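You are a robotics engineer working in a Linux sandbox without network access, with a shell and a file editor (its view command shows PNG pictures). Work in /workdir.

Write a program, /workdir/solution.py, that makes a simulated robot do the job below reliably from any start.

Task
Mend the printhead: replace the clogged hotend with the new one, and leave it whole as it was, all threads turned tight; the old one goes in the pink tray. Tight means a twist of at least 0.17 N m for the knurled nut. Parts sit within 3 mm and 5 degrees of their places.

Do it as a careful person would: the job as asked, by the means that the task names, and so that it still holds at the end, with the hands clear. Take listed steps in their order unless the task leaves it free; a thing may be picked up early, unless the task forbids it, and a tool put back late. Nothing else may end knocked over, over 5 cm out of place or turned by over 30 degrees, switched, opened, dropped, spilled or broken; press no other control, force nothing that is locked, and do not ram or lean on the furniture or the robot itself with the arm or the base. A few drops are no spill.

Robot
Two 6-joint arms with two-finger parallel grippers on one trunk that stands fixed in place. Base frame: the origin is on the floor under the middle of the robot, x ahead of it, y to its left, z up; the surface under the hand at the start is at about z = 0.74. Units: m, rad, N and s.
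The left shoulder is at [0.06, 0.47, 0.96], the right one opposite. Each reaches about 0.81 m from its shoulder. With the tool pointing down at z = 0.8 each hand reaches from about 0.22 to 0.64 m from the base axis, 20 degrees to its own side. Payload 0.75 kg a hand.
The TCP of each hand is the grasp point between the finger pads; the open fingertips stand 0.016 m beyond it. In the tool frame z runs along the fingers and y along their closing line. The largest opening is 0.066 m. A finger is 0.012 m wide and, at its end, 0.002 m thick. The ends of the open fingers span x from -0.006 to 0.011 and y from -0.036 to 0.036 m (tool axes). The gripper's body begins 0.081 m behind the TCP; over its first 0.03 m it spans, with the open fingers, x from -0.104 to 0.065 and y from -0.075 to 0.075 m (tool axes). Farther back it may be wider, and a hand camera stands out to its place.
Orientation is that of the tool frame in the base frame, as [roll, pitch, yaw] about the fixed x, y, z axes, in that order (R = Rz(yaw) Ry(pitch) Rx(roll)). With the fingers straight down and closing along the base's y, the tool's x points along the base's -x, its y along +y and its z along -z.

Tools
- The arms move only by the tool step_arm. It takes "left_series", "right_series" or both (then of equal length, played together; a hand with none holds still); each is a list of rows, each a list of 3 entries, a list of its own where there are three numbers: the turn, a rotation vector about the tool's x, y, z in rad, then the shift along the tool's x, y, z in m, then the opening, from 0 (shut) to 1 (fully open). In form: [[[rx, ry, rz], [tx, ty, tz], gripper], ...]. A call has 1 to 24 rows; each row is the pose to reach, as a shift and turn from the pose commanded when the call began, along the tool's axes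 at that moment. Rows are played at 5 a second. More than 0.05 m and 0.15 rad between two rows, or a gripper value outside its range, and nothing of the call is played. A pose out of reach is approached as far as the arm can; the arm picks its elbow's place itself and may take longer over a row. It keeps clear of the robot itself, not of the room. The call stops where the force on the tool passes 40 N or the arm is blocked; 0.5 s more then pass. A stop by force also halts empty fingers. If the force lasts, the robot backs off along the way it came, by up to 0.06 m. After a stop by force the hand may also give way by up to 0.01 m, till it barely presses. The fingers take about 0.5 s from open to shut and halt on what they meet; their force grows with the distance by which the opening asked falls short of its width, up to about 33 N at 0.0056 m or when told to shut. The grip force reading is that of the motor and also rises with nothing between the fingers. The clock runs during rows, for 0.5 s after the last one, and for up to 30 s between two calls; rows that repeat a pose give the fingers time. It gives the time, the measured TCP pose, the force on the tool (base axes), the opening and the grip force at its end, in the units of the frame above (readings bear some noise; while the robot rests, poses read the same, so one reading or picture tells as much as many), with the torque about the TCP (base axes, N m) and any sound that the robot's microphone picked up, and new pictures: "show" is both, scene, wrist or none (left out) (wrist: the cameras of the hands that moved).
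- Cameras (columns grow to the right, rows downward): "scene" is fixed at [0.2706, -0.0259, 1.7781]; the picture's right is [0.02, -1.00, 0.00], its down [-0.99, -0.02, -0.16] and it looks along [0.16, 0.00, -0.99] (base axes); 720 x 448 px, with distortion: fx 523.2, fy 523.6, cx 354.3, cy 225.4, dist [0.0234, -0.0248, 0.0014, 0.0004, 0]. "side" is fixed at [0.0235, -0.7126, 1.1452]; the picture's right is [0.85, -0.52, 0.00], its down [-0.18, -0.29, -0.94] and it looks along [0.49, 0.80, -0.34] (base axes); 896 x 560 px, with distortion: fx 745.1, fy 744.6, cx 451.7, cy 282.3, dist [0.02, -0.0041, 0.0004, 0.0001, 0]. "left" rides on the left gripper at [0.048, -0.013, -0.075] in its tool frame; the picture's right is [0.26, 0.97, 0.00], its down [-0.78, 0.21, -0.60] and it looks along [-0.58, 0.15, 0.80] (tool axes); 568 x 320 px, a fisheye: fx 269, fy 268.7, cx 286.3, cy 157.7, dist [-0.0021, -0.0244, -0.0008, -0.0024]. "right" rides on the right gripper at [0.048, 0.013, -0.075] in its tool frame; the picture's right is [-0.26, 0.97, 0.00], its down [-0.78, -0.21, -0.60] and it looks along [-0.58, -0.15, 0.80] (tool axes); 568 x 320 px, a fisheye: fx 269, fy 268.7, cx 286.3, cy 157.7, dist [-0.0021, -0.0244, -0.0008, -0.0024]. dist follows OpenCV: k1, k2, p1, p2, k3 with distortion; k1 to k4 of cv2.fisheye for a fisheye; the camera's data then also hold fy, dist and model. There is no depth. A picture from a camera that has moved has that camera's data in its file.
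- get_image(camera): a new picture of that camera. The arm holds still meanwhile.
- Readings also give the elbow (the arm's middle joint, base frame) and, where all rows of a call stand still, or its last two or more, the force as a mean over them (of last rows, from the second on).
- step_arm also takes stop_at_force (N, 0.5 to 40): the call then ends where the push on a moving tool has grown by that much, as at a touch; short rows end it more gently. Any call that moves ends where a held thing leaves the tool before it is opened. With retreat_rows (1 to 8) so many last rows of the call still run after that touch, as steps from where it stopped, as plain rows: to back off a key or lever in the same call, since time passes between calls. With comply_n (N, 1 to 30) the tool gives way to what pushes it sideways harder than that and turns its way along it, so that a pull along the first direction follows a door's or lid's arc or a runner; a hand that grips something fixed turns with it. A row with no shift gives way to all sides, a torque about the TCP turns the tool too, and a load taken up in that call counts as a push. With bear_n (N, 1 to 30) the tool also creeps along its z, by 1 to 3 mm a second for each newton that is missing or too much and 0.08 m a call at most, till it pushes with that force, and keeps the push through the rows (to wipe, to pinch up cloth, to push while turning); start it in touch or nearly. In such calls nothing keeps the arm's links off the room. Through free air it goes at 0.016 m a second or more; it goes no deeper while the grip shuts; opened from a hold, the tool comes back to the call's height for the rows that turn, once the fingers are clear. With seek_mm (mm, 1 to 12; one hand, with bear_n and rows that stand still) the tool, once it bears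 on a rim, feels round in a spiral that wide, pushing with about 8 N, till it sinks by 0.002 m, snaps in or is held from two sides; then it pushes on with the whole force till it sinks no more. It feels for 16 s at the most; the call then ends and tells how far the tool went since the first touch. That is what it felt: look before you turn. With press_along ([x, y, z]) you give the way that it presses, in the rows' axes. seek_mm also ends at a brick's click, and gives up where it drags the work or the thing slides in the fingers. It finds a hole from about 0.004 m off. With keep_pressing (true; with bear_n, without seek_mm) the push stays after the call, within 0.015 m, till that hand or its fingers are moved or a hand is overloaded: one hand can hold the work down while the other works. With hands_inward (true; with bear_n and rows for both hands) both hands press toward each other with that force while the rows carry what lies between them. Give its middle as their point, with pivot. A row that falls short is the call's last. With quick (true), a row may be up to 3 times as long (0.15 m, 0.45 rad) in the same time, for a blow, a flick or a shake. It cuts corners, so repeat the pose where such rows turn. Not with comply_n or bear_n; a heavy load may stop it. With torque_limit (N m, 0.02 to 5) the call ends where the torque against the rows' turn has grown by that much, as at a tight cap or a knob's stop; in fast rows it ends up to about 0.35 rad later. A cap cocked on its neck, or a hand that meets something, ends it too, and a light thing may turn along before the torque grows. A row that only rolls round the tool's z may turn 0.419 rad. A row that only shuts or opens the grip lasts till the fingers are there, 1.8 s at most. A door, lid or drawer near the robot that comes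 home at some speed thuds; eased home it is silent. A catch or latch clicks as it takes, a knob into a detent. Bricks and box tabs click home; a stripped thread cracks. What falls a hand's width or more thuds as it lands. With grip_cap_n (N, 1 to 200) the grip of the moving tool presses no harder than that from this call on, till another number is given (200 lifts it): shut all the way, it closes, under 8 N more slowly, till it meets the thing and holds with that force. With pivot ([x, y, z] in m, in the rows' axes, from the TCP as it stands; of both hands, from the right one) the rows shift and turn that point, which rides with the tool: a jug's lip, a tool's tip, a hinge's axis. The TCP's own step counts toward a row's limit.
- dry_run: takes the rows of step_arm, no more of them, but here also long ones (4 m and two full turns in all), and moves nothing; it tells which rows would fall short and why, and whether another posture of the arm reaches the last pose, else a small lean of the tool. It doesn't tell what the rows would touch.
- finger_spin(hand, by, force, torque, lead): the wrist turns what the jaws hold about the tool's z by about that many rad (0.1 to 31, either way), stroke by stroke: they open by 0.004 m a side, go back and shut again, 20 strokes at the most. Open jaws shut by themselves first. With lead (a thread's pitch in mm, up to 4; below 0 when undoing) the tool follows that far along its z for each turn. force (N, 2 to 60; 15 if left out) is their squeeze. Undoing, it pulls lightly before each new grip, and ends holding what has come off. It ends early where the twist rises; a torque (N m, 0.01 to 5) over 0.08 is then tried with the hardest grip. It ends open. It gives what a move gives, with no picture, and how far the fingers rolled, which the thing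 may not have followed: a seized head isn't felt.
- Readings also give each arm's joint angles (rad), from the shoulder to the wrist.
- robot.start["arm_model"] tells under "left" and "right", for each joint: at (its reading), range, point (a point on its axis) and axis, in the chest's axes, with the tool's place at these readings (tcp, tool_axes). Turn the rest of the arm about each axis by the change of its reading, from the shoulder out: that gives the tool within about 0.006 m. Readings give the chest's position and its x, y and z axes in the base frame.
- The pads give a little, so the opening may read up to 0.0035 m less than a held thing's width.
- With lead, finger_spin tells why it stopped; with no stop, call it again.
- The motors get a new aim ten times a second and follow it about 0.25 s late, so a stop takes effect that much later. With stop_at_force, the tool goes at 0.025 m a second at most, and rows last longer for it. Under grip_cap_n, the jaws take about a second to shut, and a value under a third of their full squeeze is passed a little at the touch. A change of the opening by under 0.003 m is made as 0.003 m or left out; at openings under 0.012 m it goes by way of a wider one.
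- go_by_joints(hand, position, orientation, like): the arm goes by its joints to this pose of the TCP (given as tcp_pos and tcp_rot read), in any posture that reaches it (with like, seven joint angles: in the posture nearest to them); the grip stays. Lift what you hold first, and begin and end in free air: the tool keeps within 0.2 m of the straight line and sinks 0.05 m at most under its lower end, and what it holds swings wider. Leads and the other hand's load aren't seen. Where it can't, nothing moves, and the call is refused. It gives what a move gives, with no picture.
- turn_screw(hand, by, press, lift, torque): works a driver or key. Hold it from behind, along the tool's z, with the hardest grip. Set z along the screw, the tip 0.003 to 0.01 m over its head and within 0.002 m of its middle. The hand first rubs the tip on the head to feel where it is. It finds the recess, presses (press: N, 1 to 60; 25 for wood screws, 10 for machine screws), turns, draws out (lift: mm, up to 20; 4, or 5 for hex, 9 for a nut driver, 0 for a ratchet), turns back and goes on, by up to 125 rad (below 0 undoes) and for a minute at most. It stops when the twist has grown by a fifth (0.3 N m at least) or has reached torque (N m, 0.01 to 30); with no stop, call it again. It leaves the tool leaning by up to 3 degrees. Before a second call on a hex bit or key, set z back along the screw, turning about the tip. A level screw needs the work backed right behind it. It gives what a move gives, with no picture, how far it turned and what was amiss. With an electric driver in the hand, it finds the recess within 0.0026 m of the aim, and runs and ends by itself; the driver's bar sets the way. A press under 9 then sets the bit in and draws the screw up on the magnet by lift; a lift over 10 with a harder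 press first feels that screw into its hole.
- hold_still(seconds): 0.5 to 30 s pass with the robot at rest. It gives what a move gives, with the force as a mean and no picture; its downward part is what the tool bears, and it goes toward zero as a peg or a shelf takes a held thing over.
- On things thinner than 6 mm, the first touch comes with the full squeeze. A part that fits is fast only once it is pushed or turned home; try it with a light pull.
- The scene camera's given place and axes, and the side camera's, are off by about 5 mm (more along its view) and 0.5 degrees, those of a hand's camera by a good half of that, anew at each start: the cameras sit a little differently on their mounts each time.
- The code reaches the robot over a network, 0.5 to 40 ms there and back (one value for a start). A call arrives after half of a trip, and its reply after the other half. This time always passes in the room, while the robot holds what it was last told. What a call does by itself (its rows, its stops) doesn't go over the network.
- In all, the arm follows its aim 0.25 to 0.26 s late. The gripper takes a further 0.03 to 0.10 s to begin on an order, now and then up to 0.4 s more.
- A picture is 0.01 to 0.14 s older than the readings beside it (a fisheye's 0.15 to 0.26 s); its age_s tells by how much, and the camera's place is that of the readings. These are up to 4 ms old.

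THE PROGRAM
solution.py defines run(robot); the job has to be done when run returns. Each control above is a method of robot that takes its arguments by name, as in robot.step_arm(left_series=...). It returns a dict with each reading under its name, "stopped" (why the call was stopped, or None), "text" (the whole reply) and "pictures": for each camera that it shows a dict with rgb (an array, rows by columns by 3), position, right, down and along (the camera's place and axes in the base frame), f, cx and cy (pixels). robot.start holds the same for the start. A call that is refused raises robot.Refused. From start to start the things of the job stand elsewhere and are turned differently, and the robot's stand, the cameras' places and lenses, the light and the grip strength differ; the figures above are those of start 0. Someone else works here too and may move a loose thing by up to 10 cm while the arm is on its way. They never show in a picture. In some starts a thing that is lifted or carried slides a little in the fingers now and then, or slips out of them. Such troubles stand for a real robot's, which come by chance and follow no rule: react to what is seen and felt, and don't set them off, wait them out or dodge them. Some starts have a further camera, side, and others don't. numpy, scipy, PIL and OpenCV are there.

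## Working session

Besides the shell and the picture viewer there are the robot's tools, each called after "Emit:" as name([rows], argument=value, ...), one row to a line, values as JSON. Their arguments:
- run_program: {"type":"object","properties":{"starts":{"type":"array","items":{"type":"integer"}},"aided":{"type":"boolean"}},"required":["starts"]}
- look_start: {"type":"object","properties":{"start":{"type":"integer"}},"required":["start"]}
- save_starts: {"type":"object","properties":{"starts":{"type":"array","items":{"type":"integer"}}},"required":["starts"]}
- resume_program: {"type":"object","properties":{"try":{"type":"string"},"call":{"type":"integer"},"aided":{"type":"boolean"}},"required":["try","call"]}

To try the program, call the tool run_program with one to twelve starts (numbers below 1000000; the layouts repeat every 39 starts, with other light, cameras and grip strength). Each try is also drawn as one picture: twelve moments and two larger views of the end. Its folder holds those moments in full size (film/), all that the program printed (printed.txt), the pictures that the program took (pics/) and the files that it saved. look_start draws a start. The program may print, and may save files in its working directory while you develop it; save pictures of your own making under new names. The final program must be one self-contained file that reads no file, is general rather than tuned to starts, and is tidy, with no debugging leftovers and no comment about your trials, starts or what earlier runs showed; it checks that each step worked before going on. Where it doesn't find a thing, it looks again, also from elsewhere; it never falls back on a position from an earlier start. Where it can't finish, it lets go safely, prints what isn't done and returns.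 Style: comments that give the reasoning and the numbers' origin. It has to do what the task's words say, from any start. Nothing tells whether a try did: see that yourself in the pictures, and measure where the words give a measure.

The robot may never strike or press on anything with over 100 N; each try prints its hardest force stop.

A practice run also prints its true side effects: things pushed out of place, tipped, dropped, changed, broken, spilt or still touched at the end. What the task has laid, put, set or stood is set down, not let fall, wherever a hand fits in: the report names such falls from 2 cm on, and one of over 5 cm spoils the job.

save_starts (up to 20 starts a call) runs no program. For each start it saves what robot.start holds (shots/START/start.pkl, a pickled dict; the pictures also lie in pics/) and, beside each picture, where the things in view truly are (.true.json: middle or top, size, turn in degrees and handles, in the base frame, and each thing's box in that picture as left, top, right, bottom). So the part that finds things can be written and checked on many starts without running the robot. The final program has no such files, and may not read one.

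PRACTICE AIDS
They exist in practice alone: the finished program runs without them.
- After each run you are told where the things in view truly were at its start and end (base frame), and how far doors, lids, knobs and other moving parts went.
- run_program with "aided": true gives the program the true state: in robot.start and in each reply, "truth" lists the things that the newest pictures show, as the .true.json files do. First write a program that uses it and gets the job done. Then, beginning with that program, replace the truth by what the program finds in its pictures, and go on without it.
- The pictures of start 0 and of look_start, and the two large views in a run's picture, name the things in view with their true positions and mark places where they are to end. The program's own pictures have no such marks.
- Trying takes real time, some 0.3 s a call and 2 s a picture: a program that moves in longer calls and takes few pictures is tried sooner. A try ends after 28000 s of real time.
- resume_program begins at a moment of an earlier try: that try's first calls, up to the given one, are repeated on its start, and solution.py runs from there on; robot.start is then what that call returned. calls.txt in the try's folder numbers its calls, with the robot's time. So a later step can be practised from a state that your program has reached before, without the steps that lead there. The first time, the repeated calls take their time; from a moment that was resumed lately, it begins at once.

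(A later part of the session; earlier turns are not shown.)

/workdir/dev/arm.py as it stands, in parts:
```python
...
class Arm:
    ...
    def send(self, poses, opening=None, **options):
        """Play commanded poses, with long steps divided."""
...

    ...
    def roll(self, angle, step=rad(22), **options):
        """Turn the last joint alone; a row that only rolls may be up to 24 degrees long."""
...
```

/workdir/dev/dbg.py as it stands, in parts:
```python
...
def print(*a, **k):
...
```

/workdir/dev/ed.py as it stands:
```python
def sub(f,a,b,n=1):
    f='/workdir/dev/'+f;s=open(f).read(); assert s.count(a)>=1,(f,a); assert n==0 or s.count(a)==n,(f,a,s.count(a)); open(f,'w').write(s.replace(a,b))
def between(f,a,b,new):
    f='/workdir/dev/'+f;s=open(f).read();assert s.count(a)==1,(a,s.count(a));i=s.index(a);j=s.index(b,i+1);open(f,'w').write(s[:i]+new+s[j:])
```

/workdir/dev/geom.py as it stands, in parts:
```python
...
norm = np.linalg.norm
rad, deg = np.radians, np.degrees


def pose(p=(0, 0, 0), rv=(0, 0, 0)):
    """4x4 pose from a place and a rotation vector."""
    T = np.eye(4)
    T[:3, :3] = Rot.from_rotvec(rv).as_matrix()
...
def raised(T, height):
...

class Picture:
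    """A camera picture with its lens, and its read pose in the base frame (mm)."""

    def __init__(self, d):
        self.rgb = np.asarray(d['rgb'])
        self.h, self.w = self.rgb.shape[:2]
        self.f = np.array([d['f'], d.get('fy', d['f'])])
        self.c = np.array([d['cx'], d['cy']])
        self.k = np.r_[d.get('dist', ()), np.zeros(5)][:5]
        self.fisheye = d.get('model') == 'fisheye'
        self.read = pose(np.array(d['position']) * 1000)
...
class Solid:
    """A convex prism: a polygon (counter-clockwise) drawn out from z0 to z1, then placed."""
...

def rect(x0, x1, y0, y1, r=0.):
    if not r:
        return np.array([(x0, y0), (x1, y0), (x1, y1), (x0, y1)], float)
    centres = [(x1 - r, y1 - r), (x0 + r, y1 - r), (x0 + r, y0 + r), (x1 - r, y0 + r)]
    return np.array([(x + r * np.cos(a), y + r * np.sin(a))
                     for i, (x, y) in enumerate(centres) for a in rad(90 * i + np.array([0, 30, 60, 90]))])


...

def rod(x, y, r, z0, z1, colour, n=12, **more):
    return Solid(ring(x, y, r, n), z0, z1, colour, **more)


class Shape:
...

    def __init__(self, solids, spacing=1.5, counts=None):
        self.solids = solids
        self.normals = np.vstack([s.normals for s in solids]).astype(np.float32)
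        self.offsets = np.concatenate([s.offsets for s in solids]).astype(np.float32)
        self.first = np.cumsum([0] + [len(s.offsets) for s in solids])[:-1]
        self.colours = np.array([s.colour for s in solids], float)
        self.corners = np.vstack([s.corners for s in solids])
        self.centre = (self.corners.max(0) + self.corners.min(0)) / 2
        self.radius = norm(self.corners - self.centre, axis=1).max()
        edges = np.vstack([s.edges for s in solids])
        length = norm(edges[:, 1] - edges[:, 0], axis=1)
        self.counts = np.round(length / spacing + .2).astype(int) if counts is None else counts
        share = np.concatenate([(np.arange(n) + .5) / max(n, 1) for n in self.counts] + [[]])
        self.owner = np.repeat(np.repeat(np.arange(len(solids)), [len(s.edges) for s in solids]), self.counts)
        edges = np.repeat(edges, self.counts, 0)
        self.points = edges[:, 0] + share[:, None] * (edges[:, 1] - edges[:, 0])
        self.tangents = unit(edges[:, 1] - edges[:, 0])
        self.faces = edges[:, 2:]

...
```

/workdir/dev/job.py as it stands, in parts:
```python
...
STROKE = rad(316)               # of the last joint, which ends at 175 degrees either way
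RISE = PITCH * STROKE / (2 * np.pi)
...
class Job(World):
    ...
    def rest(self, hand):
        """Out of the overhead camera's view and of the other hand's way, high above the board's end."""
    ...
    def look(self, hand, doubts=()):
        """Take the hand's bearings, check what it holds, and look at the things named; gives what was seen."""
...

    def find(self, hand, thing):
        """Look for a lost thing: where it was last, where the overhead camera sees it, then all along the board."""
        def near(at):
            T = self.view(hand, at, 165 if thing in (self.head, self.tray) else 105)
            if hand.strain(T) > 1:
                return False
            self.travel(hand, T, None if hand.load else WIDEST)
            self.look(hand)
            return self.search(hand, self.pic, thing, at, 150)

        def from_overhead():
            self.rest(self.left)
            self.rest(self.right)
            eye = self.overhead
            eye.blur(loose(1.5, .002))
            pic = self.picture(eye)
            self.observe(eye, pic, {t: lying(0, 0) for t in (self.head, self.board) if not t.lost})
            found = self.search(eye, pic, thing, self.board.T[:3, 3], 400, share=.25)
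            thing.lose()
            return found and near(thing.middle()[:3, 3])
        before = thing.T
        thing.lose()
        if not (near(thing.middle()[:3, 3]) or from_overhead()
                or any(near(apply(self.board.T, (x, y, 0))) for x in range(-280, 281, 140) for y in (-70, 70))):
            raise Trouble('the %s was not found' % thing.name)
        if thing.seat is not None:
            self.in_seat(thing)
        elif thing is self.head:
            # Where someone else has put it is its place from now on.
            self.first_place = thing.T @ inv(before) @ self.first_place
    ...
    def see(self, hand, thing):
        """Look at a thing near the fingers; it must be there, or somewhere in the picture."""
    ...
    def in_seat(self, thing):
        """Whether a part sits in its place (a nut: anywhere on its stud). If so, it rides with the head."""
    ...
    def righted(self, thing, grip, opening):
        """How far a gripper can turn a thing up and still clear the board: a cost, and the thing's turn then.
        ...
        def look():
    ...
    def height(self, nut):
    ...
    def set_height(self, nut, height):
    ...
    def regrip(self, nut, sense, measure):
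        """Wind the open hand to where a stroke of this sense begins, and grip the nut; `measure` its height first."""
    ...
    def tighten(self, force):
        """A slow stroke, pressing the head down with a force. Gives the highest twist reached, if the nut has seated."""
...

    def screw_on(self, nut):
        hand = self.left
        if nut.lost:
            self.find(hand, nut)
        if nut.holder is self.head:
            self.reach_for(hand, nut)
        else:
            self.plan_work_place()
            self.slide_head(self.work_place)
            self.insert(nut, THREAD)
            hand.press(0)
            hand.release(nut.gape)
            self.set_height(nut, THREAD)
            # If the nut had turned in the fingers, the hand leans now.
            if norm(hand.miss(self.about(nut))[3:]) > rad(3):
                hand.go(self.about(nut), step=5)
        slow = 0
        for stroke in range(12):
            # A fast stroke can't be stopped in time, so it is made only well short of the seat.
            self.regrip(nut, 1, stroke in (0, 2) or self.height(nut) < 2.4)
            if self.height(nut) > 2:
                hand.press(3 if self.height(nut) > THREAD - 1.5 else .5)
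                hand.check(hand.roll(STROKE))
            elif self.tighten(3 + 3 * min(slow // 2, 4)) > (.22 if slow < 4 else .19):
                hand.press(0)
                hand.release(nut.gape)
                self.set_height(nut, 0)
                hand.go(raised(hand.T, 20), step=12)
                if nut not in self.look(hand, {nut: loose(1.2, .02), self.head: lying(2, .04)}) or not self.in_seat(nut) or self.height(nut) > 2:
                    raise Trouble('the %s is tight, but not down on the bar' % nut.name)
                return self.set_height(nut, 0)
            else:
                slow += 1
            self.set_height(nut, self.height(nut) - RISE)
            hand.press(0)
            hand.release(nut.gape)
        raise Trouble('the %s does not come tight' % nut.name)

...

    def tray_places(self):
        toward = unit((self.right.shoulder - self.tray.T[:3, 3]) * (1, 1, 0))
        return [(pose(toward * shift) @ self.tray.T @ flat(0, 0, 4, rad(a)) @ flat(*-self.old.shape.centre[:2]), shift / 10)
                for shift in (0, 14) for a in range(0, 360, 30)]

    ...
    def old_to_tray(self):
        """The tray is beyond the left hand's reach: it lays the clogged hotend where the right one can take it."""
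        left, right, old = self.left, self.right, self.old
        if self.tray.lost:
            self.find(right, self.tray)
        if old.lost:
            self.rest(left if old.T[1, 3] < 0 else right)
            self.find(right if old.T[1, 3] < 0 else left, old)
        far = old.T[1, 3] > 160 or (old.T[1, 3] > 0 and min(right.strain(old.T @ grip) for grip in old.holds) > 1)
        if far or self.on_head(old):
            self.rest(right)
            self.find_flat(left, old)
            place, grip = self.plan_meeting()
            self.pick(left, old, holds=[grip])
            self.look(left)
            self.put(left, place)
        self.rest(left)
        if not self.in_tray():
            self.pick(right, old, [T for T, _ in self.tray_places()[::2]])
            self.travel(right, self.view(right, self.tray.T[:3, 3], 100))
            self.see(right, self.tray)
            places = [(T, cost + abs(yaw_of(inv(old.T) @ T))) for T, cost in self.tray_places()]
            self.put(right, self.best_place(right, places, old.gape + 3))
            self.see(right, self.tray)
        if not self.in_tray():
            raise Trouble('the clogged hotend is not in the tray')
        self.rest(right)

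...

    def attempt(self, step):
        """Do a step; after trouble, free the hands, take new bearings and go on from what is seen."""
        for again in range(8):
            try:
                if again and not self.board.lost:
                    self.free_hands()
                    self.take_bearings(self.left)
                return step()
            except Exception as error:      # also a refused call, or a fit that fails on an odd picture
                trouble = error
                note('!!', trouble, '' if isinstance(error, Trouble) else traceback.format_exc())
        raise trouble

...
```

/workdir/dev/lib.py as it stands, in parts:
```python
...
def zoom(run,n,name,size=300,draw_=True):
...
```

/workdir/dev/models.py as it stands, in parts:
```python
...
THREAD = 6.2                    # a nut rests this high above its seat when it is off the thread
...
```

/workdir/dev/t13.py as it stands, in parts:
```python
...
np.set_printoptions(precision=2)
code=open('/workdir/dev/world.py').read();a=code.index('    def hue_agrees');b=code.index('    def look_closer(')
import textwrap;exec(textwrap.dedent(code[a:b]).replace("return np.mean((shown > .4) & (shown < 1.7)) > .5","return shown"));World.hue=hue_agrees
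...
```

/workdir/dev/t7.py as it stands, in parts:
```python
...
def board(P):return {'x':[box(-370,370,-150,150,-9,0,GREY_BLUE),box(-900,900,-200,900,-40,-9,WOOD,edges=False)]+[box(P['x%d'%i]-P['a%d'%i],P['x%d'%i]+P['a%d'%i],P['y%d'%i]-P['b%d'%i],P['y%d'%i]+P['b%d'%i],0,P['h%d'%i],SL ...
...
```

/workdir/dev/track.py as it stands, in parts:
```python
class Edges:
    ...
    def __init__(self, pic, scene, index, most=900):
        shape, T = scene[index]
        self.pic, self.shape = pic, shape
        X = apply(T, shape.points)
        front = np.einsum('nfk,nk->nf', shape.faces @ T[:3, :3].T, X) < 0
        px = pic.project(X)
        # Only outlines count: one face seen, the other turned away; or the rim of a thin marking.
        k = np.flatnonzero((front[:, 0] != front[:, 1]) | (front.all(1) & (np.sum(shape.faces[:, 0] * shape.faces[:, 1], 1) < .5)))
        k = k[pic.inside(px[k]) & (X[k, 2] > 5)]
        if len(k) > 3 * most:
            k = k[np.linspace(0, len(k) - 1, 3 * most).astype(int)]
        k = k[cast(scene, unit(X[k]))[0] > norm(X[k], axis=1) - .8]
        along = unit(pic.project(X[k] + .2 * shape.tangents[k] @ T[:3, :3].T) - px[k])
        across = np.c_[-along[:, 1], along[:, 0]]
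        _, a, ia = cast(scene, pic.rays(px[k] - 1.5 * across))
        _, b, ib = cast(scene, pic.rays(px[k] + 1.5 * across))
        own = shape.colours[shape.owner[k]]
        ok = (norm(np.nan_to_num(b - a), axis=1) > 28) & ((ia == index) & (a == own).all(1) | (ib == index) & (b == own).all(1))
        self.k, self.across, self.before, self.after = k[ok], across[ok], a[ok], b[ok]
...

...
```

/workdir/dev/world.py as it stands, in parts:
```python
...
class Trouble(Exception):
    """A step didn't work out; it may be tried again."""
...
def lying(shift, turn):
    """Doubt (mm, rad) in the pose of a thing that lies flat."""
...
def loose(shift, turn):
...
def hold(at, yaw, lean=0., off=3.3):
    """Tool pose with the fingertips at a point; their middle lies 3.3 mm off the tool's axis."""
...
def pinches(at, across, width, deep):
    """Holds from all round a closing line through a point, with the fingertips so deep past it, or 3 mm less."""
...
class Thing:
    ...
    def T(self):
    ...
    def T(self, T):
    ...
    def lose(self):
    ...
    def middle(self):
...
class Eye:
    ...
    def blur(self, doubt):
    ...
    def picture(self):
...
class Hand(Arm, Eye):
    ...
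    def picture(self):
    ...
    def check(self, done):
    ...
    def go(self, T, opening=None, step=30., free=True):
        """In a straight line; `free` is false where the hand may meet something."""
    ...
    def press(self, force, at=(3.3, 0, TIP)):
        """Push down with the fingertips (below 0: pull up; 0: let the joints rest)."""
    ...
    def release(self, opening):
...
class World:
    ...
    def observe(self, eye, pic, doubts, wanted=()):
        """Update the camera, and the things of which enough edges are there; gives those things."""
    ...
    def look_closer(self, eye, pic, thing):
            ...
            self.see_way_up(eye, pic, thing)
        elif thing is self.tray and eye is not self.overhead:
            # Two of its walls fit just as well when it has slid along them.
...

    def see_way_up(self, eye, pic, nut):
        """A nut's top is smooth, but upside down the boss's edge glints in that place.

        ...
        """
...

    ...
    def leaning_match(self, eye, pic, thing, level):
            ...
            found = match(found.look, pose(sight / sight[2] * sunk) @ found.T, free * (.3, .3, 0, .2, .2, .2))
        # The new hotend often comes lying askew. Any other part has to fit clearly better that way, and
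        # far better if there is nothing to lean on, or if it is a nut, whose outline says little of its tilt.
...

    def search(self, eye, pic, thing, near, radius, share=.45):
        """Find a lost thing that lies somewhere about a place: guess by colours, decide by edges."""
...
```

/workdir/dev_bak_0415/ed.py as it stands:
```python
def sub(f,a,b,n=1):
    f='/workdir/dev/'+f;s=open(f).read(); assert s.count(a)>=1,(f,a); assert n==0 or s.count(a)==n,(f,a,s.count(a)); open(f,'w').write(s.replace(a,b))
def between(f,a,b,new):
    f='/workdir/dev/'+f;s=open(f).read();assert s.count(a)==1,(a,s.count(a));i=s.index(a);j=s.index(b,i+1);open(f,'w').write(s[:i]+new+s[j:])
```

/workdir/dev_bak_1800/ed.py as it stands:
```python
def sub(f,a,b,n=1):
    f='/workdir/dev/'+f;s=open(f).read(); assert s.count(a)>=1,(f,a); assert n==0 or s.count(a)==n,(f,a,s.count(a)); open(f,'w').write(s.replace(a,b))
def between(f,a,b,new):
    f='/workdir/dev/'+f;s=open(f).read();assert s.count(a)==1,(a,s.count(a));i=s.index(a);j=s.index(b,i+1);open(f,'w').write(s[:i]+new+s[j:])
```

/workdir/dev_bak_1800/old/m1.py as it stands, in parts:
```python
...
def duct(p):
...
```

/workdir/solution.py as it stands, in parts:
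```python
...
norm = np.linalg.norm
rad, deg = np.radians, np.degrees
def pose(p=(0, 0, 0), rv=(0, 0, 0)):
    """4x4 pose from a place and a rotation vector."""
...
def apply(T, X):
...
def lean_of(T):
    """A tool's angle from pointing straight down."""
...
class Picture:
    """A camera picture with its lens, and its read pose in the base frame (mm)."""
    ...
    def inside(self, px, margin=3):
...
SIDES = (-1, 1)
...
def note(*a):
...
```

```bash
cd /workdir; python3 - <<'EOF'
exec(open('/workdir/dev/ed.py').read())
between('world.py',"        elif thing is self.tray and eye is not self.overhead:","\n    def see_way_up","")
between('job.py',"        def from_overhead():","        before = thing.T\n","""        def from_overhead():
            found = self.seek_overhead(thing)
            thing.lose()
            return found and near(thing.middle()[:3, 3])
""")
sub('job.py',"    def find(self, hand, thing):\n",'''    def seek_overhead(self, thing):
        """Clear the overhead camera's view, and look for a thing all over the board."""
        self.rest(self.left)
        self.rest(self.right)
        eye = self.overhead
        eye.blur(loose(1.5, .002))
        pic = self.picture(eye)
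        self.observe(eye, pic, {t: lying(0, 0) for t in (self.head, self.board) if not t.lost})
        return self.search(eye, pic, thing, self.board.T[:3, 3], 400, share=.25)

    def find(self, hand, thing):
''')
sub('job.py',"""        if self.tray.lost:
            self.find(right, self.tray)
        if old.lost:""","""        self.check_tray()
        if old.lost:""")
sub('job.py',"""old.gape + 3))
            self.see(right, self.tray)
""","""old.gape + 3))
            self.check_tray()
""")
sub('job.py',"    def tray_places(self):\n",'''    def check_tray(self):
        """From close by, two of the tray's walls fit just as well if it has slid along them; overhead it shows whole."""
        known = not self.tray.lost
        self.tray.lost = not (self.seek_overhead(self.tray) or known)
        if self.tray.lost:
            self.find(self.right, self.tray)

    def tray_places(self):
''')
EOF
grep -n -A32 "def old_to_tray" dev/job.py; grep -n -B3 -A8 "def look_closer" dev/world.py; sed -n 1,57p dev/ksim.py
```

```text
778:    def old_to_tray(self):
779-        """The tray is beyond the left hand's reach: it lays the clogged hotend where the right one can take it."""
780-        left, right, old = self.left, self.right, self.old
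781-        self.check_tray()
782-        if old.lost:
783-            self.rest(left if old.T[1, 3] < 0 else right)
784-            self.find(right if old.T[1, 3] < 0 else left, old)
785-        far = old.T[1, 3] > 160 or (old.T[1, 3] > 0 and min(right.strain(old.T @ grip) for grip in old.holds) > 1)
786-        if far or self.on_head(old):
787-            self.rest(right)
788-            self.find_flat(left, old)
789-            place, grip = self.plan_meeting()
790-            self.pick(left, old, holds=[grip])
791-            self.look(left)
792-            self.put(left, place)
793-        self.rest(left)
794-        if not self.in_tray():
795-            self.pick(right, old, [T for T, _ in self.tray_places()[::2]])
796-            self.travel(right, self.view(right, self.tray.T[:3, 3], 100))
797-            self.see(right, self.tray)
798-            places = [(T, cost + abs(yaw_of(inv(old.T) @ T))) for T, cost in self.tray_places()]
799-            self.put(right, self.best_place(right, places, old.gape + 3))
800-            self.check_tray()
801-        if not self.in_tray():
802-            raise Trouble('the clogged hotend is not in the tray')
803-        self.rest(right)
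804-
805-    def in_tray(self):
806-        return (np.abs(apply(inv(self.tray.T) @ self.old.T, self.old.shape.corners)) < (58, 56, 32)).all()
807-
808-    # ------------------------------------------------------------ the whole
809-
810-    def finish(self):
441-            return np.mean(((shown > .4) | bleached[telling]) & (shown < 1.7)) > .45
442-        return np.median(shown) > .25
443-
444:    def look_closer(self, eye, pic, thing):
445-        """Tell a fitted pose from those with nearly the same edges."""
446-        if thing.period and thing.shape in thing.looks:
447-            self.count_slots(eye, pic, thing)
448-        elif thing in self.nuts and thing.holder is None and eye is not self.overhead:
449-            self.see_way_up(eye, pic, thing)
450-
451-    def see_way_up(self, eye, pic, nut):
452-        """A nut's top is smooth, but upside down the boss's edge glints in that place.
# kinematic check of all planned moves, with perfect perception: ksim.py "layouts" parity [verbose]
import sys;args=sys.argv[1:];sys.argv[0]='x'
exec(open('/workdir/dev/t3.py').read())
V=len(args)>2;OUT=[];k6=np.array([1,1,1,57.3,57.3,57.3]);np.set_printoptions(precision=0)
def note(*a):
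    if a[0] in ('place','meeting','stance','!!') and (V or a[0]=='!!' or (a[-1] if a[0]=='stance' else a[-2])>(1 if a[0]=='stance' else 22)):
        OUT.append(' '.join('%.1f'%x if isinstance(x,float) else str(x*k6) if isinstance(x,np.ndarray) else str(x) for x in a))
WORST={}
def worst(key,v,bad):
    if v<bad and v<WORST.get((STEP,key),1e9):WORST[STEP,key]=v
def play_rows(s,rows,**k):
    global CALLS;CALLS+=1;c=s.command
    for x in rows:
        T=c@untwist(x);q=s.solve(T,s.q);worst(s.side+' miss',-norm(twist(inv(T)@s.forward(q)[0])*loose(1,200)),-1)
        worst(s.side+' jump',-deg(np.abs(q-s.q)[:5].max()),-16);s.q=q;s.read=T
        room=np.minimum(q-s.limits[:,0],s.limits[:,1]-q);worst(s.side+' limit%d'%room.argmin(),deg(room.min()),6)
        worst(s.side+' stretch',600-s.stretch(T),0)
        if norm(x[:5])>1e-6:
            o=JOB.right if s is JOB.left else JOB.left;op=round(s.opening if s.load or not s.grip else s.grip*WIDEST)
            for t in JOB.placed():
                if t.holder is s or norm((t.T-T)[:2,3])>t.shape.radius+170 or T[2,3]>960:continue
                if t is not s.load and t is not TARGET[0]:worst('%s hits %s'%(s.side,t.name),JOB.clearance(T,op,[(t.shape,t.T)]),0)
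                if s.load and s.load.holder is s and t is not JOB.board and norm(JOB.off_seat(s.load)[:2])>3:worst('load hits '+t.name,t.shape.distance(apply(inv(t.T)@s.load.T,s.load.shape.points[::5])).min(),2)
            if norm((o.T-T)[:3,3])<350:worst('hands',JOB.clearance(T,op,[(finger_shape(round(o.opening)),o.T),(GRIPPER_BODY,o.T)]),6)
    s.command=T.copy();s.effect=s.effect_at(s.q);s.reply=dict(stopped=None,text='');s.torque=-.4*bool(JOB.tight);s.force=np.array([0,0,40.])
    if not s.load:s.opening=max(s.grip*WIDEST,0)
    return 'torque_limit' not in k
Arm.play_rows=play_rows;TARGET=[None]
def push(s,force,at):s.sounds+=['heard: snap'];return True
Arm.push=push
def take(s,thing,width,fixed=False):
    s.grip=0;s.opening=s.width=width;s.load=thing
    if not fixed:thing.hand_to(s)
Hand.take=take
_ap=Job.approach
def ap(s,hand,thing,*a):TARGET[0]=thing;return _ap(s,hand,thing,*a)
Job.approach=ap
Job.look=lambda s,hand,doubts=():s.placed()
def search(s,eye,pic,thing,near,radius,share=0):
    thing.lost=False
    if tilt_of(thing.T)>.5 and tilt_of(thing.T)<1.3:thing.T=flat(*thing.T[:2,3],BOARD_TOP,yaw_of(thing.T))
    return True
Job.search=search;Job.pic=None
_t=Job.tighten
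def tg(s,f):s.tight=1;r=_t(s,f);s.tight=0;return r
Job.tighten=tg;Job.tight=0;Hand.find_mount=lambda s,p:None
for n in list(eval(args[0]))[int(args[1])::2]:
    ROB=Fake(n);JOB=W=Job(ROB);H=truehead(n);WORST.clear();OUT.clear();CALLS=0;t0=time.time()
    for h in (W.left,W.right):h.sag=h.sag*0;h.play=h.play*0;h.follow=(lambda f:lambda path,opening=None,free=True,**k:f(path,opening,False,**k))(h.follow)
    for t,T in ((W.board,H),(W.head,H),(W.tray,H@flat(270,-80))):t.T=T;t.lost=False
    t=[t for t in truth(n) if t['name']=='new hotend'][0];W.new.lost=False
    W.new.T=flat(*np.array(t['centre'])*1e3,rad(t['yaw']))@pose(rv=(0,np.pi/2,0) if n==0 else (rad(t['tilt']),0,0) if n!=20 else (0,rad(27),0))@pose(-W.new.shape.centre)
    W.first_place=W.work_place=H;STEP=0;W.rest(W.left);W.rest(W.right)
    for STEP,(what,step) in list(enumerate(W.steps()))[1:]:
        try:step()
        except Trouble as e:OUT.append('TROUBLE %d %s'%(STEP,e));break
    print(n,'calls',CALLS,'%.0fs'%(time.time()-t0),'|',' ; '.join(OUT),'|',' ; '.join('%d %s %.0f'%(*k,v) for k,v in WORST.items()),flush=True)
```

```bash
cd /workdir; sed -i 's/^Job.search=search;Job.pic=None/Job.search=search;Job.pic=None;Job.seek_overhead=lambda s,t:(s.rest(s.left),s.rest(s.right))/' dev/ksim.py; dev/build; dev/par ksim.py "[2,5]" | cut -c1-200; dev/build "LAST=8"
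```

```text
2 calls 272 25s |  | 2 right hits printhead -4 ; 7 load hits tray -2
5 calls 269 24s |  | 2 right hits printhead -4 ; 7 load hits tray -2
```

Emit:
run_program(starts=[539,542,543], aided=true)

```text
start 539: the program ran to its end; ended at 553 s after 330 calls; force stops 0; side effects: none; picture: runs/045_start539/film.png
truly, at the start (base frame, m): printhead middle [0.423, 0.064, 0.781], turned -91.0 degrees; new hotend middle [0.309, 0.221, 0.759], turned -45.0 degrees; fan duct middle [0.375, 0.065, 0.801], turned -91.0 degrees; head cover middle [0.418, 0.064, 0.802], turned -91.0 degrees; clogged hotend middle [0.4, 0.064, 0.785], turned -91.0 degrees; pink tray top [0.332, -0.204, 0.753], turned -91.0 degrees; scrap tray middle [0.332, -0.204, 0.759], turned -91.0 degrees; print head kit board middle [0.418, 0.064, 0.748], turned -91.0 degrees
truly, at the end (base frame, m): printhead middle [0.423, 0.064, 0.781], turned -91.0 degrees; new hotend middle [0.4, 0.064, 0.785], turned -90.0 degrees; clamp bar middle [0.372, 0.183, 0.758], turned -69.0 degrees; fan duct middle [0.413, 0.203, 0.757], turned -91.0 degrees; knurled nut middle [0.415, 0.282, 0.756], turned -54.0 degrees; knurled nut middle [0.302, 0.128, 0.756], turned -97.0 degrees; head cover middle [0.503, 0.24, 0.773], turned -91.0 degrees; clogged hotend middle [0.332, -0.202, 0.761], turned -31.0 degrees; pink tray top [0.332, -0.205, 0.753], turned -91.0 degrees; print head kit board middle [0.418, 0.063, 0.748], turned -91.0 degrees; scrap tray middle [0.332, -0.205, 0.759], turned -91.0 degrees; print head leaflet middle [0.732, 0.091, 0.873], turned -100.0 degrees
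== finished call 330 t 553 cpu 106 |  | troubles 1

start 542: the program ran to its end; ended at 548 s after 327 calls; force stops 0; side effects: none; picture: runs/045_start542/film.png
truly, at the start (base frame, m): printhead middle [0.407, 0.19, 0.781], turned -91.0 degrees; new hotend middle [0.416, 0.375, 0.762], turned 55.0 degrees; clamp bar middle [0.402, 0.19, 0.798], turned -91.0 degrees; fan duct middle [0.359, 0.191, 0.801], turned -91.0 degrees; head cover middle [0.402, 0.19, 0.802], turned -91.0 degrees; clogged hotend middle [0.384, 0.191, 0.785], turned -91.0 degrees; pink tray top [0.316, -0.078, 0.753], turned -91.0 degrees; scrap tray middle [0.316, -0.078, 0.759], turned -91.0 degrees; print head kit board middle [0.402, 0.19, 0.748], turned -91.0 degrees; print head leaflet middle [0.706, 0.112, 0.873], turned -88.0 degrees
truly, at the end (base frame, m): printhead middle [0.408, 0.191, 0.781], turned -91.0 degrees; new hotend middle [0.385, 0.191, 0.785], turned -91.0 degrees; clamp bar middle [0.458, 0.466, 0.753], turned -91.0 degrees; fan duct middle [0.285, 0.255, 0.757], turned -92.0 degrees; knurled nut middle [0.378, 0.31, 0.756], turned -41.0 degrees; knurled nut middle [0.485, 0.308, 0.756], turned -93.0 degrees; head cover middle [0.328, 0.47, 0.773], turned -91.0 degrees; clogged hotend middle [0.314, -0.077, 0.761], turned -32.0 degrees; pink tray top [0.317, -0.078, 0.753], turned -91.0 degrees; print head kit board middle [0.402, 0.19, 0.748], turned -91.0 degrees; scrap tray middle [0.317, -0.078, 0.759], turned -91.0 degrees; print head leaflet middle [0.706, 0.112, 0.873], turned -88.0 degrees
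== finished call 327 t 548 cpu 98 |  | troubles 0

start 543: the program ran to its end; ended at 647 s after 364 calls; force stops 0; side effects: none; picture: runs/045_start543/film.png
truly, at the start (base frame, m): printhead middle [0.464, 0.065, 0.781], turned -91.0 degrees; new hotend middle [0.445, 0.27, 0.757], turned 20.0 degrees; fan duct middle [0.416, 0.066, 0.801], turned -91.0 degrees; head cover middle [0.459, 0.065, 0.802], turned -91.0 degrees; clogged hotend middle [0.441, 0.065, 0.785], turned -91.0 degrees; pink tray top [0.375, -0.204, 0.753], turned -91.0 degrees; print head kit board middle [0.459, 0.065, 0.748], turned -91.0 degrees; scrap tray middle [0.375, -0.204, 0.759], turned -91.0 degrees
truly, at the end (base frame, m): printhead middle [0.447, 0.085, 0.781], turned -92.0 degrees; new hotend middle [0.424, 0.086, 0.785], turned -92.0 degrees; clamp bar middle [0.495, 0.372, 0.753], turned -91.0 degrees; fan duct middle [0.354, 0.316, 0.757], turned -91.0 degrees; knurled nut middle [0.391, 0.208, 0.756], turned -92.0 degrees; knurled nut middle [0.341, 0.2, 0.756], turned -98.0 degrees; head cover middle [0.541, 0.242, 0.773], turned -91.0 degrees; clogged hotend middle [0.38, -0.206, 0.761], turned -60.0 degrees; pink tray top [0.376, -0.203, 0.753], turned -91.0 degrees; print head kit board middle [0.46, 0.065, 0.748], turned -91.0 degrees; scrap tray middle [0.376, -0.203, 0.759], turned -91.0 degrees; print head leaflet middle [0.789, 0.054, 0.873], turned -87.0 degrees
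== finished call 364 t 647 cpu 152 |  | troubles 0
```

```bash
cd /workdir; grep -h "found tray" runs/045_*/log.txt; awk '/^== 6/,/^== 9/' runs/045_start539/log.txt | grep -v "^    [0-9]" | cut -c1-240
```

```text
  4 found tray 0.96 False [270.1 -77.9   0.   -0.   -0.    0.1]
  253 found tray 0.96 False [270.6 -78.2   0.   -0.   -0.  180. ]
  300 found tray 0.95 False [265.7 -77.7   0.   -0.   -0.  179.9]
  4 found tray 0.89 False [270.  -79.1   0.   -0.   -0.   -0.2]
  249 found tray 0.88 False [271.4 -78.3  -0.    0.    0.  180. ]
  296 found tray 0.88 False [270.5 -78.   -0.    0.    0.  179.8]
  4 found tray 0.96 False [272.5 -80.1   0.    0.   -0.   89.7]
  269 found tray 0.92 False [274.6 -80.9   0.   -0.   -0.   89.8]
  325 found tray 0.93 False [268.9 -78.    0.   -0.   -0.   90. ]
== 6 call 234 t 405 cpu 71: take the clamp bar off
  240 settle 1 [-1.9 -0.1 -0.9  0.2 -0.   0.2] [ 0.6 -0.5  1.6 -0.  -0.6  0.1]
  243 place clamp bar 23.93 [-260.   -60.     0.     0.     0.     0.4]
   [245] stopped in row 7 (left hand): the held thing left the tool; the commanded pose is now the measured one
  245 !! the clamp bar slipped out of the fingers 
  251 found clamp bar 0.96 False [-117.6  -48.5    2.9   10.    -0.5   23.4]
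  251 seat clamp bar [-118.8  -47.7  -41.1   10.    -0.6   22.9]
   truth clamp bar [-118.1  -49.1    9. ] 22/175
== 7 call 251 t 431 cpu 79: lay the clogged hotend in the tray
  253 found tray 0.96 False [270.6 -78.2   0.   -0.   -0.  180. ]
  253 meeting 2.09 [128.6 -74.2   0.    0.   -0.  -28.6]
  260 settle 1 [ 1.8 -1.3  0.7 -0.7  0.2  0.2] [-0.1  0.   0.7 -0.5  0.7  0.3]
  263 settle 1 [-0.3 -1.3  1.5 -0.3  0.1  0. ] [-0.8 -0.7  1.  -0.2  0.2  0.1]
  271 down [-0.8  0.9  0.3 -0.2  0.1  0. ] [-6.5 13.6  5.3] [-0.  -0.   0.3  0.6 -0.6 -0. ]
  283 settle 1 [-4.3  0.9 -1.4 -0.1  0.2 -0.1] [-0.2  1.2  0.5  0.4  0.  -0.1]
  290 place clogged hotend 0.23 [255.4 -71.7   4.    0.   -0.   59.9]
  294 down [-2.   3.5 -0.   0.2 -0.1  0. ] [-2.4 -1.1  7.4] [-0.3  0.5  0.8  0.  -0.7 -0.3]
  300 found tray 0.95 False [265.7 -77.7   0.   -0.   -0.  179.9]
   truth new hotend [-154.  -111.7   10. ] 45/13; clamp bar [-118.1  -48.1    9. ] 22/175; clogged hotend [267.5 -81.3  12. ] 60/0
== 8 call 300 t 518 cpu 103: put the new hotend in
  306 settle 1 [ 0.4  0.9 -0.5  2.8  1.4  1.5] [-0.6 -0.6 -0.2  0.4 -0.1 -0.4]
  309 settle 1 [-1.7  0.8 -0.9  0.1  0.8  0. ] [ 0.4  0.5  0.5 -0.1  0.3  0.1]
  324 settle 7 [-0.3 -1.   1.1  0.4  0.1  0.4] [-0.3 -0.1  0.3  0.5 -0.1 -0. ]
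  325 insert [ 0.4  0.5 -0.3 -0.  -0.1 -0. ]
  326 inserted [ 0.5  0.7 -0.2  0.5 -0.2  0. ]
  330 seat new hotend [ 0.5  0.  -0.5 -0.4  0.4  0.2]
   truth new hotend [  0.4 -18.   36. ] 1/0
== finished call 330 t 553 cpu 106
```

```bash
cd /workdir; cat > /tmp/t.py <<'EOF'
exec(open('/workdir/dev/lib.py').read())
import glob
ims=[zoom((45,539),n,'clamp bar',400,False) for n in (243,251,306)]
cv2.imwrite('/workdir/v/a.png',np.hstack(ims))
EOF
python3 /tmp/t.py; grep -l "clamp bar \[[^]]*\] -\?[0-9]*/1[5-8][0-9]" runs/*/log.txt; ls runs/045_start539/pics | head -3; python3 - <<'EOF'
from PIL import Image
im=Image.open('/workdir/start0/pics/000_side.png');print(im.size)
EOF
```

```text
runs/038_start462/log.txt
runs/038_start470/log.txt
runs/038_start471/log.txt
runs/040_start508/log.txt
runs/045_start539/log.txt
000_left.json
000_left.png
000_right.json
(896, 560)
```

View /workdir/v/a.png

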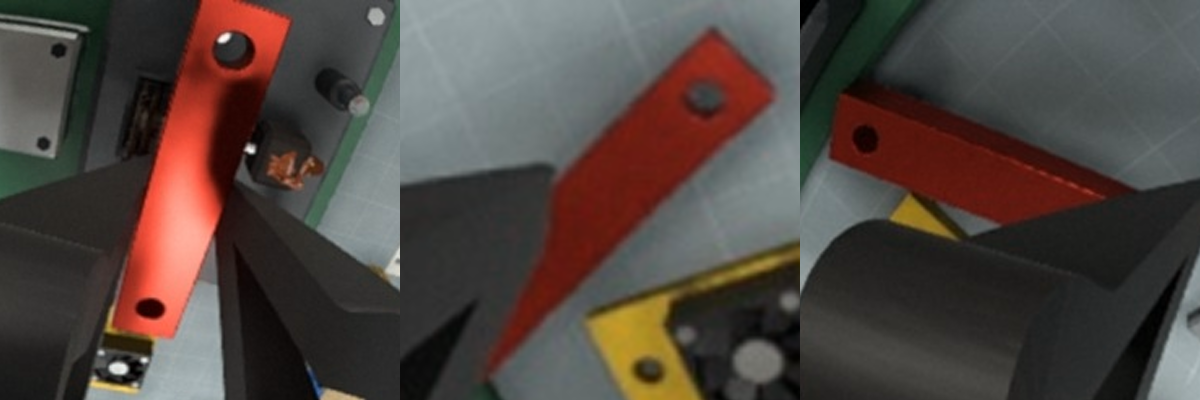

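```bash
cd /workdir; cp -r dev dev_bak_2035; grep -n "\.scene\b" dev/*.py | grep -v "self.scene(\|W.scene(\|s.scene(" | cut -c1-140; grep -n "rect(\|counts" dev/{geom,track,models,arm,world,job}.py | cut -c1-150
python3 - <<'EOF'
exec(open('/workdir/dev/ed.py').read())
between('geom.py',"def rect(","def rod(",'''def rect(x0, x1, y0, y1):
    return np.array([(x0, y0), (x1, y0), (x1, y1), (x0, y1)], float)


def ring(x, y, r, n=12):
    """Points on a circle. A coarse polygon is drawn a little larger, so that its mean radius is right."""
    a = (np.arange(n) + .5) * 2 * np.pi / n
    r = r if n > 16 else r * (1 + 3.3 / n ** 2)
    return np.c_[x + r * np.cos(a), y + r * np.sin(a)]


def box(x0, x1, y0, y1, z0, z1, colour, **more):
    return Solid(rect(x0, x1, y0, y1), z0, z1, colour, **more)


''')
sub('geom.py',"spacing=1.5, counts=None):","spacing=1.5):")
between('geom.py',"        self.counts = np.round","        self.points = ",'''        counts = np.round(length / spacing + .2).astype(int)
        share = np.concatenate([(np.arange(n) + .5) / max(n, 1) for n in counts] + [[]])
        self.owner = np.repeat(np.repeat(np.arange(len(solids)), [len(s.edges) for s in solids]), counts)
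        edges = np.repeat(edges, counts, 0)
''')
sub('geom.py',"rad, deg = np.radians, np.degrees\n\n\n","rad, deg = np.radians, np.degrees\n\n\n# ---------------------------------------------------------------- poses\n\n")
sub('geom.py',"\n\nclass Picture:","\n\n# ---------------------------------------------------------------- pictures, and shapes to fit to them\n\nclass Picture:")
sub('world.py',"# The new hotend often comes lying askew. Any other part","# The new hotend may lie askew across a rib. Any other part")
sub('job.py',"""    def attempt(self, step):""","""    def attempt(self, step):""")
sub('job.py',"""                note('!!', trouble, '' if isinstance(error, Trouble) else traceback.format_exc())
""","""                print('Trouble: %s.' % str(trouble).strip())
                note('!!', trouble, '' if isinstance(error, Trouble) else traceback.format_exc())
""")
between('job.py',"        slow = 0\n        for stroke in range(12):","            self.set_height(nut, self.height(nut) - RISE)\n",'''        slow = 0
        for stroke in range(12):
            # A fast stroke can't be stopped in time, so it is made only well short of the seat.
            self.regrip(nut, 1, stroke in (0, 2) or self.height(nut) < 2.4)
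            if self.height(nut) > 2:
                hand.press(3 if self.height(nut) > THREAD - 1.5 else .5)
                hand.check(hand.roll(STROKE))
            else:
                # The light head turns along unless it is pressed down, so later strokes press harder.
                reached = self.tighten(3 + 3 * min(slow // 2, 4))
                if reached > (.22 if slow < 4 else .19):
                    self.leave_tight(nut)
                    return print('The %s is tightened to %.2f N m.' % (nut.name, reached))
                slow += 1
''')
sub('job.py',"    def screw_on(self, nut):\n",'''    def leave_tight(self, nut):
        """Let go of a nut, and see that it has come tight on the bar and not on a crossed thread."""
        hand = self.left
        hand.press(0)
        hand.release(nut.gape)
        self.set_height(nut, 0)
        hand.go(raised(hand.T, 20), step=12)
        seen = self.look(hand, {nut: loose(1.2, .02), self.head: lying(2, .04)})
        if nut not in seen or not self.in_seat(nut) or self.height(nut) > 2:
            raise Trouble('the %s is tight, but not down on the bar' % nut.name)
        self.set_height(nut, 0)

    def screw_on(self, nut):
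''')
sub('job.py',"""                    return print('The %s is tightened to %.2f N m.' % (nut.name, reached))
""","""                    print('The %s is tightened to %.2f N m.' % (nut.name, reached))
                    return
""")
EOF
cat > dev/head.txt <<'EOF'
"""Mend the printhead: replace its clogged hotend with the new one, and lay the old one in the pink tray.

The left hand takes off the cover, the fan duct, the two knurled nuts and the clamp bar, sets them aside,
swaps the hotend and builds the head up again. The right hand holds the light head down while the cover is
pulled off, and carries the clogged hotend on to the tray.

The arms' readings are off by more than the parts' play. So every thing is a simple model whose edges are
fitted to the pictures, together with the camera's own pose, and the hands move by what is seen. Each step
checks its outcome; after trouble the hands are freed, what is lost is sought, and the step is taken up again.

Lengths are in mm, angles in rad and poses 4x4 matrices in the base frame, unless said otherwise.
"""
EOF
cat > dev/final.py <<'EOF'
import re,ast,collections
src=''.join(open('/workdir/dev/'+f).read() for f in ('head.txt','geom.py','track.py','models.py','arm.py','world.py','job.py'))
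src=''.join(l for l in src.splitlines(True) if not l.lstrip().startswith('note('))
open('/workdir/solution.py','w').write(src);tree=ast.parse(src)
assert 'note(' not in src and 'traceback' not in src and 'truth' not in src
loads=collections.Counter([n.id for n in ast.walk(tree) if isinstance(n,ast.Name) and isinstance(n.ctx,ast.Load)]+[n.attr for n in ast.walk(tree) if isinstance(n,ast.Attribute) and isinstance(n.ctx,ast.Load)])
for n in ast.walk(tree):
    names=[n.name] if isinstance(n,(ast.FunctionDef,ast.ClassDef)) else [n.id] if isinstance(n,ast.Name) and isinstance(n.ctx,ast.Store) else [n.attr] if isinstance(n,ast.Attribute) and isinstance(n.ctx,ast.Store) else [(a.asname or a.name) for a in n.names] if isinstance(n,(ast.Import,ast.ImportFrom)) else []
    for x in names:
        if not loads[x] and x not in ('_','__init__','run'):print('unused',x,n.lineno)
    if isinstance(n,ast.FunctionDef):
        L={m.id for m in ast.walk(n) if isinstance(m,ast.Name) and isinstance(m.ctx,ast.Load)}
        for x in {m.id for m in ast.walk(n) if isinstance(m,ast.Name) and isinstance(m.ctx,ast.Store)}|{a.arg for a in n.args.args}:
            if x not in L and x not in ('_','self'):print('unused local',x,'in',n.name)
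import builtins
stored={n.id for n in ast.walk(tree) if isinstance(n,ast.Name) and isinstance(n.ctx,ast.Store)}|{n.name for n in ast.walk(tree) if isinstance(n,(ast.FunctionDef,ast.ClassDef,ast.ExceptHandler))}|{n.arg for n in ast.walk(tree) if isinstance(n,ast.arg)}|{(a.asname or a.name) for n in ast.walk(tree) if isinstance(n,(ast.Import,ast.ImportFrom)) for a in n.names}
print('undefined',{n.id for n in ast.walk(tree) if isinstance(n,ast.Name)}-stored-set(dir(builtins)))
print(len(src.splitlines()),'lines; longest',max(map(len,src.splitlines())),'; over 130:',sum(len(l)>130 for l in src.splitlines()))
EOF
python3 dev/final.py; grep -n "self.scene\b[^(]" solution.py; grep -n -A32 "def screw_on" solution.py
```

```text
dev/track.py:97:        self.scene, self.steps, self.cov = now, x.reshape(-1, 6), (blend @ cov)[-6:, -6:]
dev/geom.py:148:def rect(x0, x1, y0, y1, r=0.):
dev/geom.py:163:    return Solid(rect(x0, x1, y0, y1, r), z0, z1, colour, **more)
dev/geom.py:173:    def __init__(self, solids, spacing=1.5, counts=None):
dev/geom.py:184:        self.counts = np.round(length / spacing + .2).astype(int) if counts is None else counts
dev/geom.py:185:        share = np.concatenate([(np.arange(n) + .5) / max(n, 1) for n in self.counts] + [[]])
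dev/geom.py:186:        self.owner = np.repeat(np.repeat(np.arange(len(solids)), [len(s.edges) for s in solids]), self.counts)
dev/geom.py:187:        edges = np.repeat(edges, self.counts, 0)
dev/track.py:87:                # Neighbouring points share their errors, so each counts as if it were off by 1.5 px.
dev/models.py:126:            a, b = (rect(x0, x1, *sorted((s * (y0 + opening / 2), s * (y1 + opening / 2)))) for x0, x1, y0, y1 in (back, front))
undefined set()
2196 lines; longest 140 ; over 130: 11
332:        self.scene, self.steps, self.cov = now, x.reshape(-1, 6), (blend @ cov)[-6:, -6:]
2017:    def screw_on(self, nut):
2018-        hand = self.left
2019-        if nut.lost:
2020-            self.find(hand, nut)
2021-        if nut.holder is self.head:
2022-            self.reach_for(hand, nut)
2023-        else:
2024-            self.plan_work_place()
2025-            self.slide_head(self.work_place)
2026-            self.insert(nut, THREAD)
2027-            hand.press(0)
2028-            hand.release(nut.gape)
2029-            self.set_height(nut, THREAD)
2030-            # If the nut had turned in the fingers, the hand leans now.
2031-            if norm(hand.miss(self.about(nut))[3:]) > rad(3):
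2032-                hand.go(self.about(nut), step=5)
2033-        slow = 0
2034-        for stroke in range(12):
2035-            # A fast stroke can't be stopped in time, so it is made only well short of the seat.
2036-            self.regrip(nut, 1, stroke in (0, 2) or self.height(nut) < 2.4)
2037-            if self.height(nut) > 2:
2038-                hand.press(3 if self.height(nut) > THREAD - 1.5 else .5)
2039-                hand.check(hand.roll(STROKE))
2040-            else:
2041-                # The light head turns along unless it is pressed down, so later strokes press harder.
2042-                reached = self.tighten(3 + 3 * min(slow // 2, 4))
2043-                if reached > (.22 if slow < 4 else .19):
2044-                    self.leave_tight(nut)
2045-                    print('The %s is tightened to %.2f N m.' % (nut.name, reached))
2046-                    return
2047-                slow += 1
2048-            self.set_height(nut, self.height(nut) - RISE)
2049-            hand.press(0)
```

```bash
cd /workdir; python3 - <<'EOF'
exec(open('/workdir/dev/ed.py').read())
sub('track.py',"self.scene, self.steps, self.cov = now, x.reshape","self.steps, self.cov = x.reshape")
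EOF
awk 'length>130 {print FILENAME": "FNR": "$0}' dev/{geom,track,models,arm,world,job}.py
```

```text
dev/track.py: 13:         k = np.flatnonzero((front[:, 0] != front[:, 1]) | (front.all(1) & (np.sum(shape.faces[:, 0] * shape.faces[:, 1], 1) < .5)))
dev/arm.py: 149:             lead = np.where(way != 0, self.sag + way * self.play, np.clip(lead, self.sag - .8 * self.play, self.sag + .8 * self.play))
dev/world.py: 247:         self.check(self.send([pose(wrist, np.cross(lever, shift) / (lever @ lever)) @ pose(-wrist) @ self.command for shift in shifts]))
dev/world.py: 296:         self.overhead = Eye(robot, 'scene', Picture(robot.start['pictures']['scene']).read, np.array([.1, .1, 6, .003, .003, 1e-4]))
dev/world.py: 310:         self.duct.pinches = pinches((0, 0, 8), (0, 0, 1), 16, 0) + [p for i in SIDES for p in pinches((22 * i, 0, 2.4), (0, 1, 0), 34.4, 5)]
dev/world.py: 325:         by_heatsink = (flat(0, 0, 28), 5.3, 21.8, 32, [hold((0, -4, 8), a, lean) for lean in (0, 15, -15, 28, -28) for a in (90, 270)])
dev/world.py: 500:         moves = [pose(at) @ flat(x, y, 0, rad(a)) @ pose(-at) for x, y, a in product(range(-44, 45, 4), range(-44, 45, 4), (-6, -2, 2, 6))]
dev/world.py: 543:             blind = (usual[..., 3] > 0) | ~pic.inside(px) | (norm(seen - usual[..., :3], axis=2) < .5 * norm(usual[..., :3], axis=2))
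dev/job.py: 273:             return self.righted(thing, pinch.T, pinch.width + 12)[0] + (lean_of(thing.T @ pinch.T) / rad(90)) ** 2 + pinch.less / 10
dev/job.py: 304:         lie[:3, 3] = np.r_[(thing.shape.centre - apply(lie, thing.shape.centre))[:2], -apply(lie, thing.shape.corners)[:, 2].min()]
dev/job.py: 828:                 *[('take the %s off' % part.name, partial(self.take_off, part)) for part in (self.cover, self.duct, *self.nuts, self.bar)],
```

```bash
cd /workdir; python3 - <<'EOF'
exec(open('/workdir/dev/ed.py').read())
between('track.py',"        # Only outlines count:","        k = k[pic.inside(px[k])",'''        # An edge can show if it is an outline (one face seen, the other turned away) or a sharp crease.
        sharp = np.sum(shape.faces[:, 0] * shape.faces[:, 1], 1) < .5
        k = np.flatnonzero((front[:, 0] != front[:, 1]) | (front.all(1) & sharp))
''')
sub('arm.py',"            lead = np.where(way != 0, self.sag + way * self.play, np.clip(lead, self.sag - .8 * self.play, self.sag + .8 * self.play))\n",
"""            rest = np.clip(lead, self.sag - .8 * self.play, self.sag + .8 * self.play)
            lead = np.where(way != 0, self.sag + way * self.play, rest)
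""")
sub('world.py',"        self.check(self.send([pose(wrist, np.cross(lever, shift) / (lever @ lever)) @ pose(-wrist) @ self.command for shift in shifts]))\n",
"""        turns = np.cross(lever, shifts) / (lever @ lever)
        self.check(self.send([pose(wrist, turn) @ pose(-wrist) @ self.command for turn in turns]))
""")
sub('world.py',"Picture(robot.start['pictures']['scene']).read, np.array(","Picture(robot.start['pictures']['scene']).read,\n                            np.array(")
sub('world.py',"16, 0) + [p for i in SIDES for p in pinches((22","16, 0)\n        self.duct.pinches += [p for i in SIDES for p in pinches((22")
sub('world.py',"5.3, 21.8, 32, [hold(","5.3, 21.8, 32,\n                       [hold(")
sub('world.py',"@ pose(-at) for x, y, a in product(","@ pose(-at)\n                 for x, y, a in product(")
sub('world.py',"            blind = (usual[..., 3] > 0) | ~pic.inside(px) | (norm(seen - usual[..., :3], axis=2) < .5 * norm(usual[..., :3], axis=2))\n",
"""            as_usual = norm(seen - usual[..., :3], axis=2) < .5 * norm(usual[..., :3], axis=2)
            blind = (usual[..., 3] > 0) | ~pic.inside(px) | as_usual
""")
sub('job.py',"            return self.righted(thing, pinch.T, pinch.width + 12)[0] + (lean_of(thing.T @ pinch.T) / rad(90)) ** 2 + pinch.less / 10\n",
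"""            lean = lean_of(thing.T @ pinch.T) / rad(90)
            return self.righted(thing, pinch.T, pinch.width + 12)[0] + lean ** 2 + pinch.less / 10
""")
sub('job.py',"        lie[:3, 3] = np.r_[(thing.shape.centre - apply(lie, thing.shape.centre))[:2], -apply(lie, thing.shape.corners)[:, 2].min()]\n",
"""        centre, lowest = thing.shape.centre, apply(lie, thing.shape.corners)[:, 2].min()
        lie[:3, 3] = np.r_[(centre - apply(lie, centre))[:2], -lowest]
""")
sub('job.py',"partial(self.take_off, part)) for part in (self.cover","partial(self.take_off, part))\n                  for part in (self.cover")
EOF
dev/build; dev/par ksim.py "[4,7]" | cut -c1-200; dev/par t11.py "[((44,538),9,'new hotend'),((44,538),168,'left nut')]"; python3 dev/final.py; sed -n 1,30p solution.py; cp solution.py final_a.py.txt
```

```text
The left nut is tightened to 0.31 N m.
The right nut is tightened to 0.31 N m.
4 calls 272 25s |  | 2 right hits printhead -4 ; 7 load hits tray -2
The left nut is tightened to 0.31 N m.
The right nut is tightened to 0.31 N m.
7 calls 270 25s |  | 2 right hits printhead -4 ; 7 load hits tray -2
(44, 538) 9 left new hotend True off [ 3. -3.  2.] tilt 11/9 0.95/543 23s
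(44, 538) 168 left left nut True off [ 3. -2.  6.] tilt 51/147 0.82/236 60s
undefined set()
2207 lines; longest 130 ; over 130: 0
"""Mend the printhead: replace its clogged hotend with the new one, and lay the old one in the pink tray.

The left hand takes off the cover, the fan duct, the two knurled nuts and the clamp bar, sets them aside,
swaps the hotend and builds the head up again. The right hand holds the light head down while the cover is
pulled off, and carries the clogged hotend on to the tray.

The arms' readings are off by more than the parts' play. So every thing is a simple model whose edges are
fitted to the pictures, together with the camera's own pose, and the hands move by what is seen. Each step
checks its outcome; after trouble the hands are freed, what is lost is sought, and the step is taken up again.

Lengths are in mm, angles in rad and poses 4x4 matrices in the base frame, unless said otherwise.
"""
from collections import namedtuple
from contextlib import suppress
from functools import lru_cache, partial
from itertools import product

import cv2
import numpy as np
from scipy.linalg import block_diag
from scipy.spatial.transform import Rotation as Rot

inv = np.linalg.inv
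norm = np.linalg.norm
rad, deg = np.radians, np.degrees


# ---------------------------------------------------------------- poses

def pose(p=(0, 0, 0), rv=(0, 0, 0)):
```

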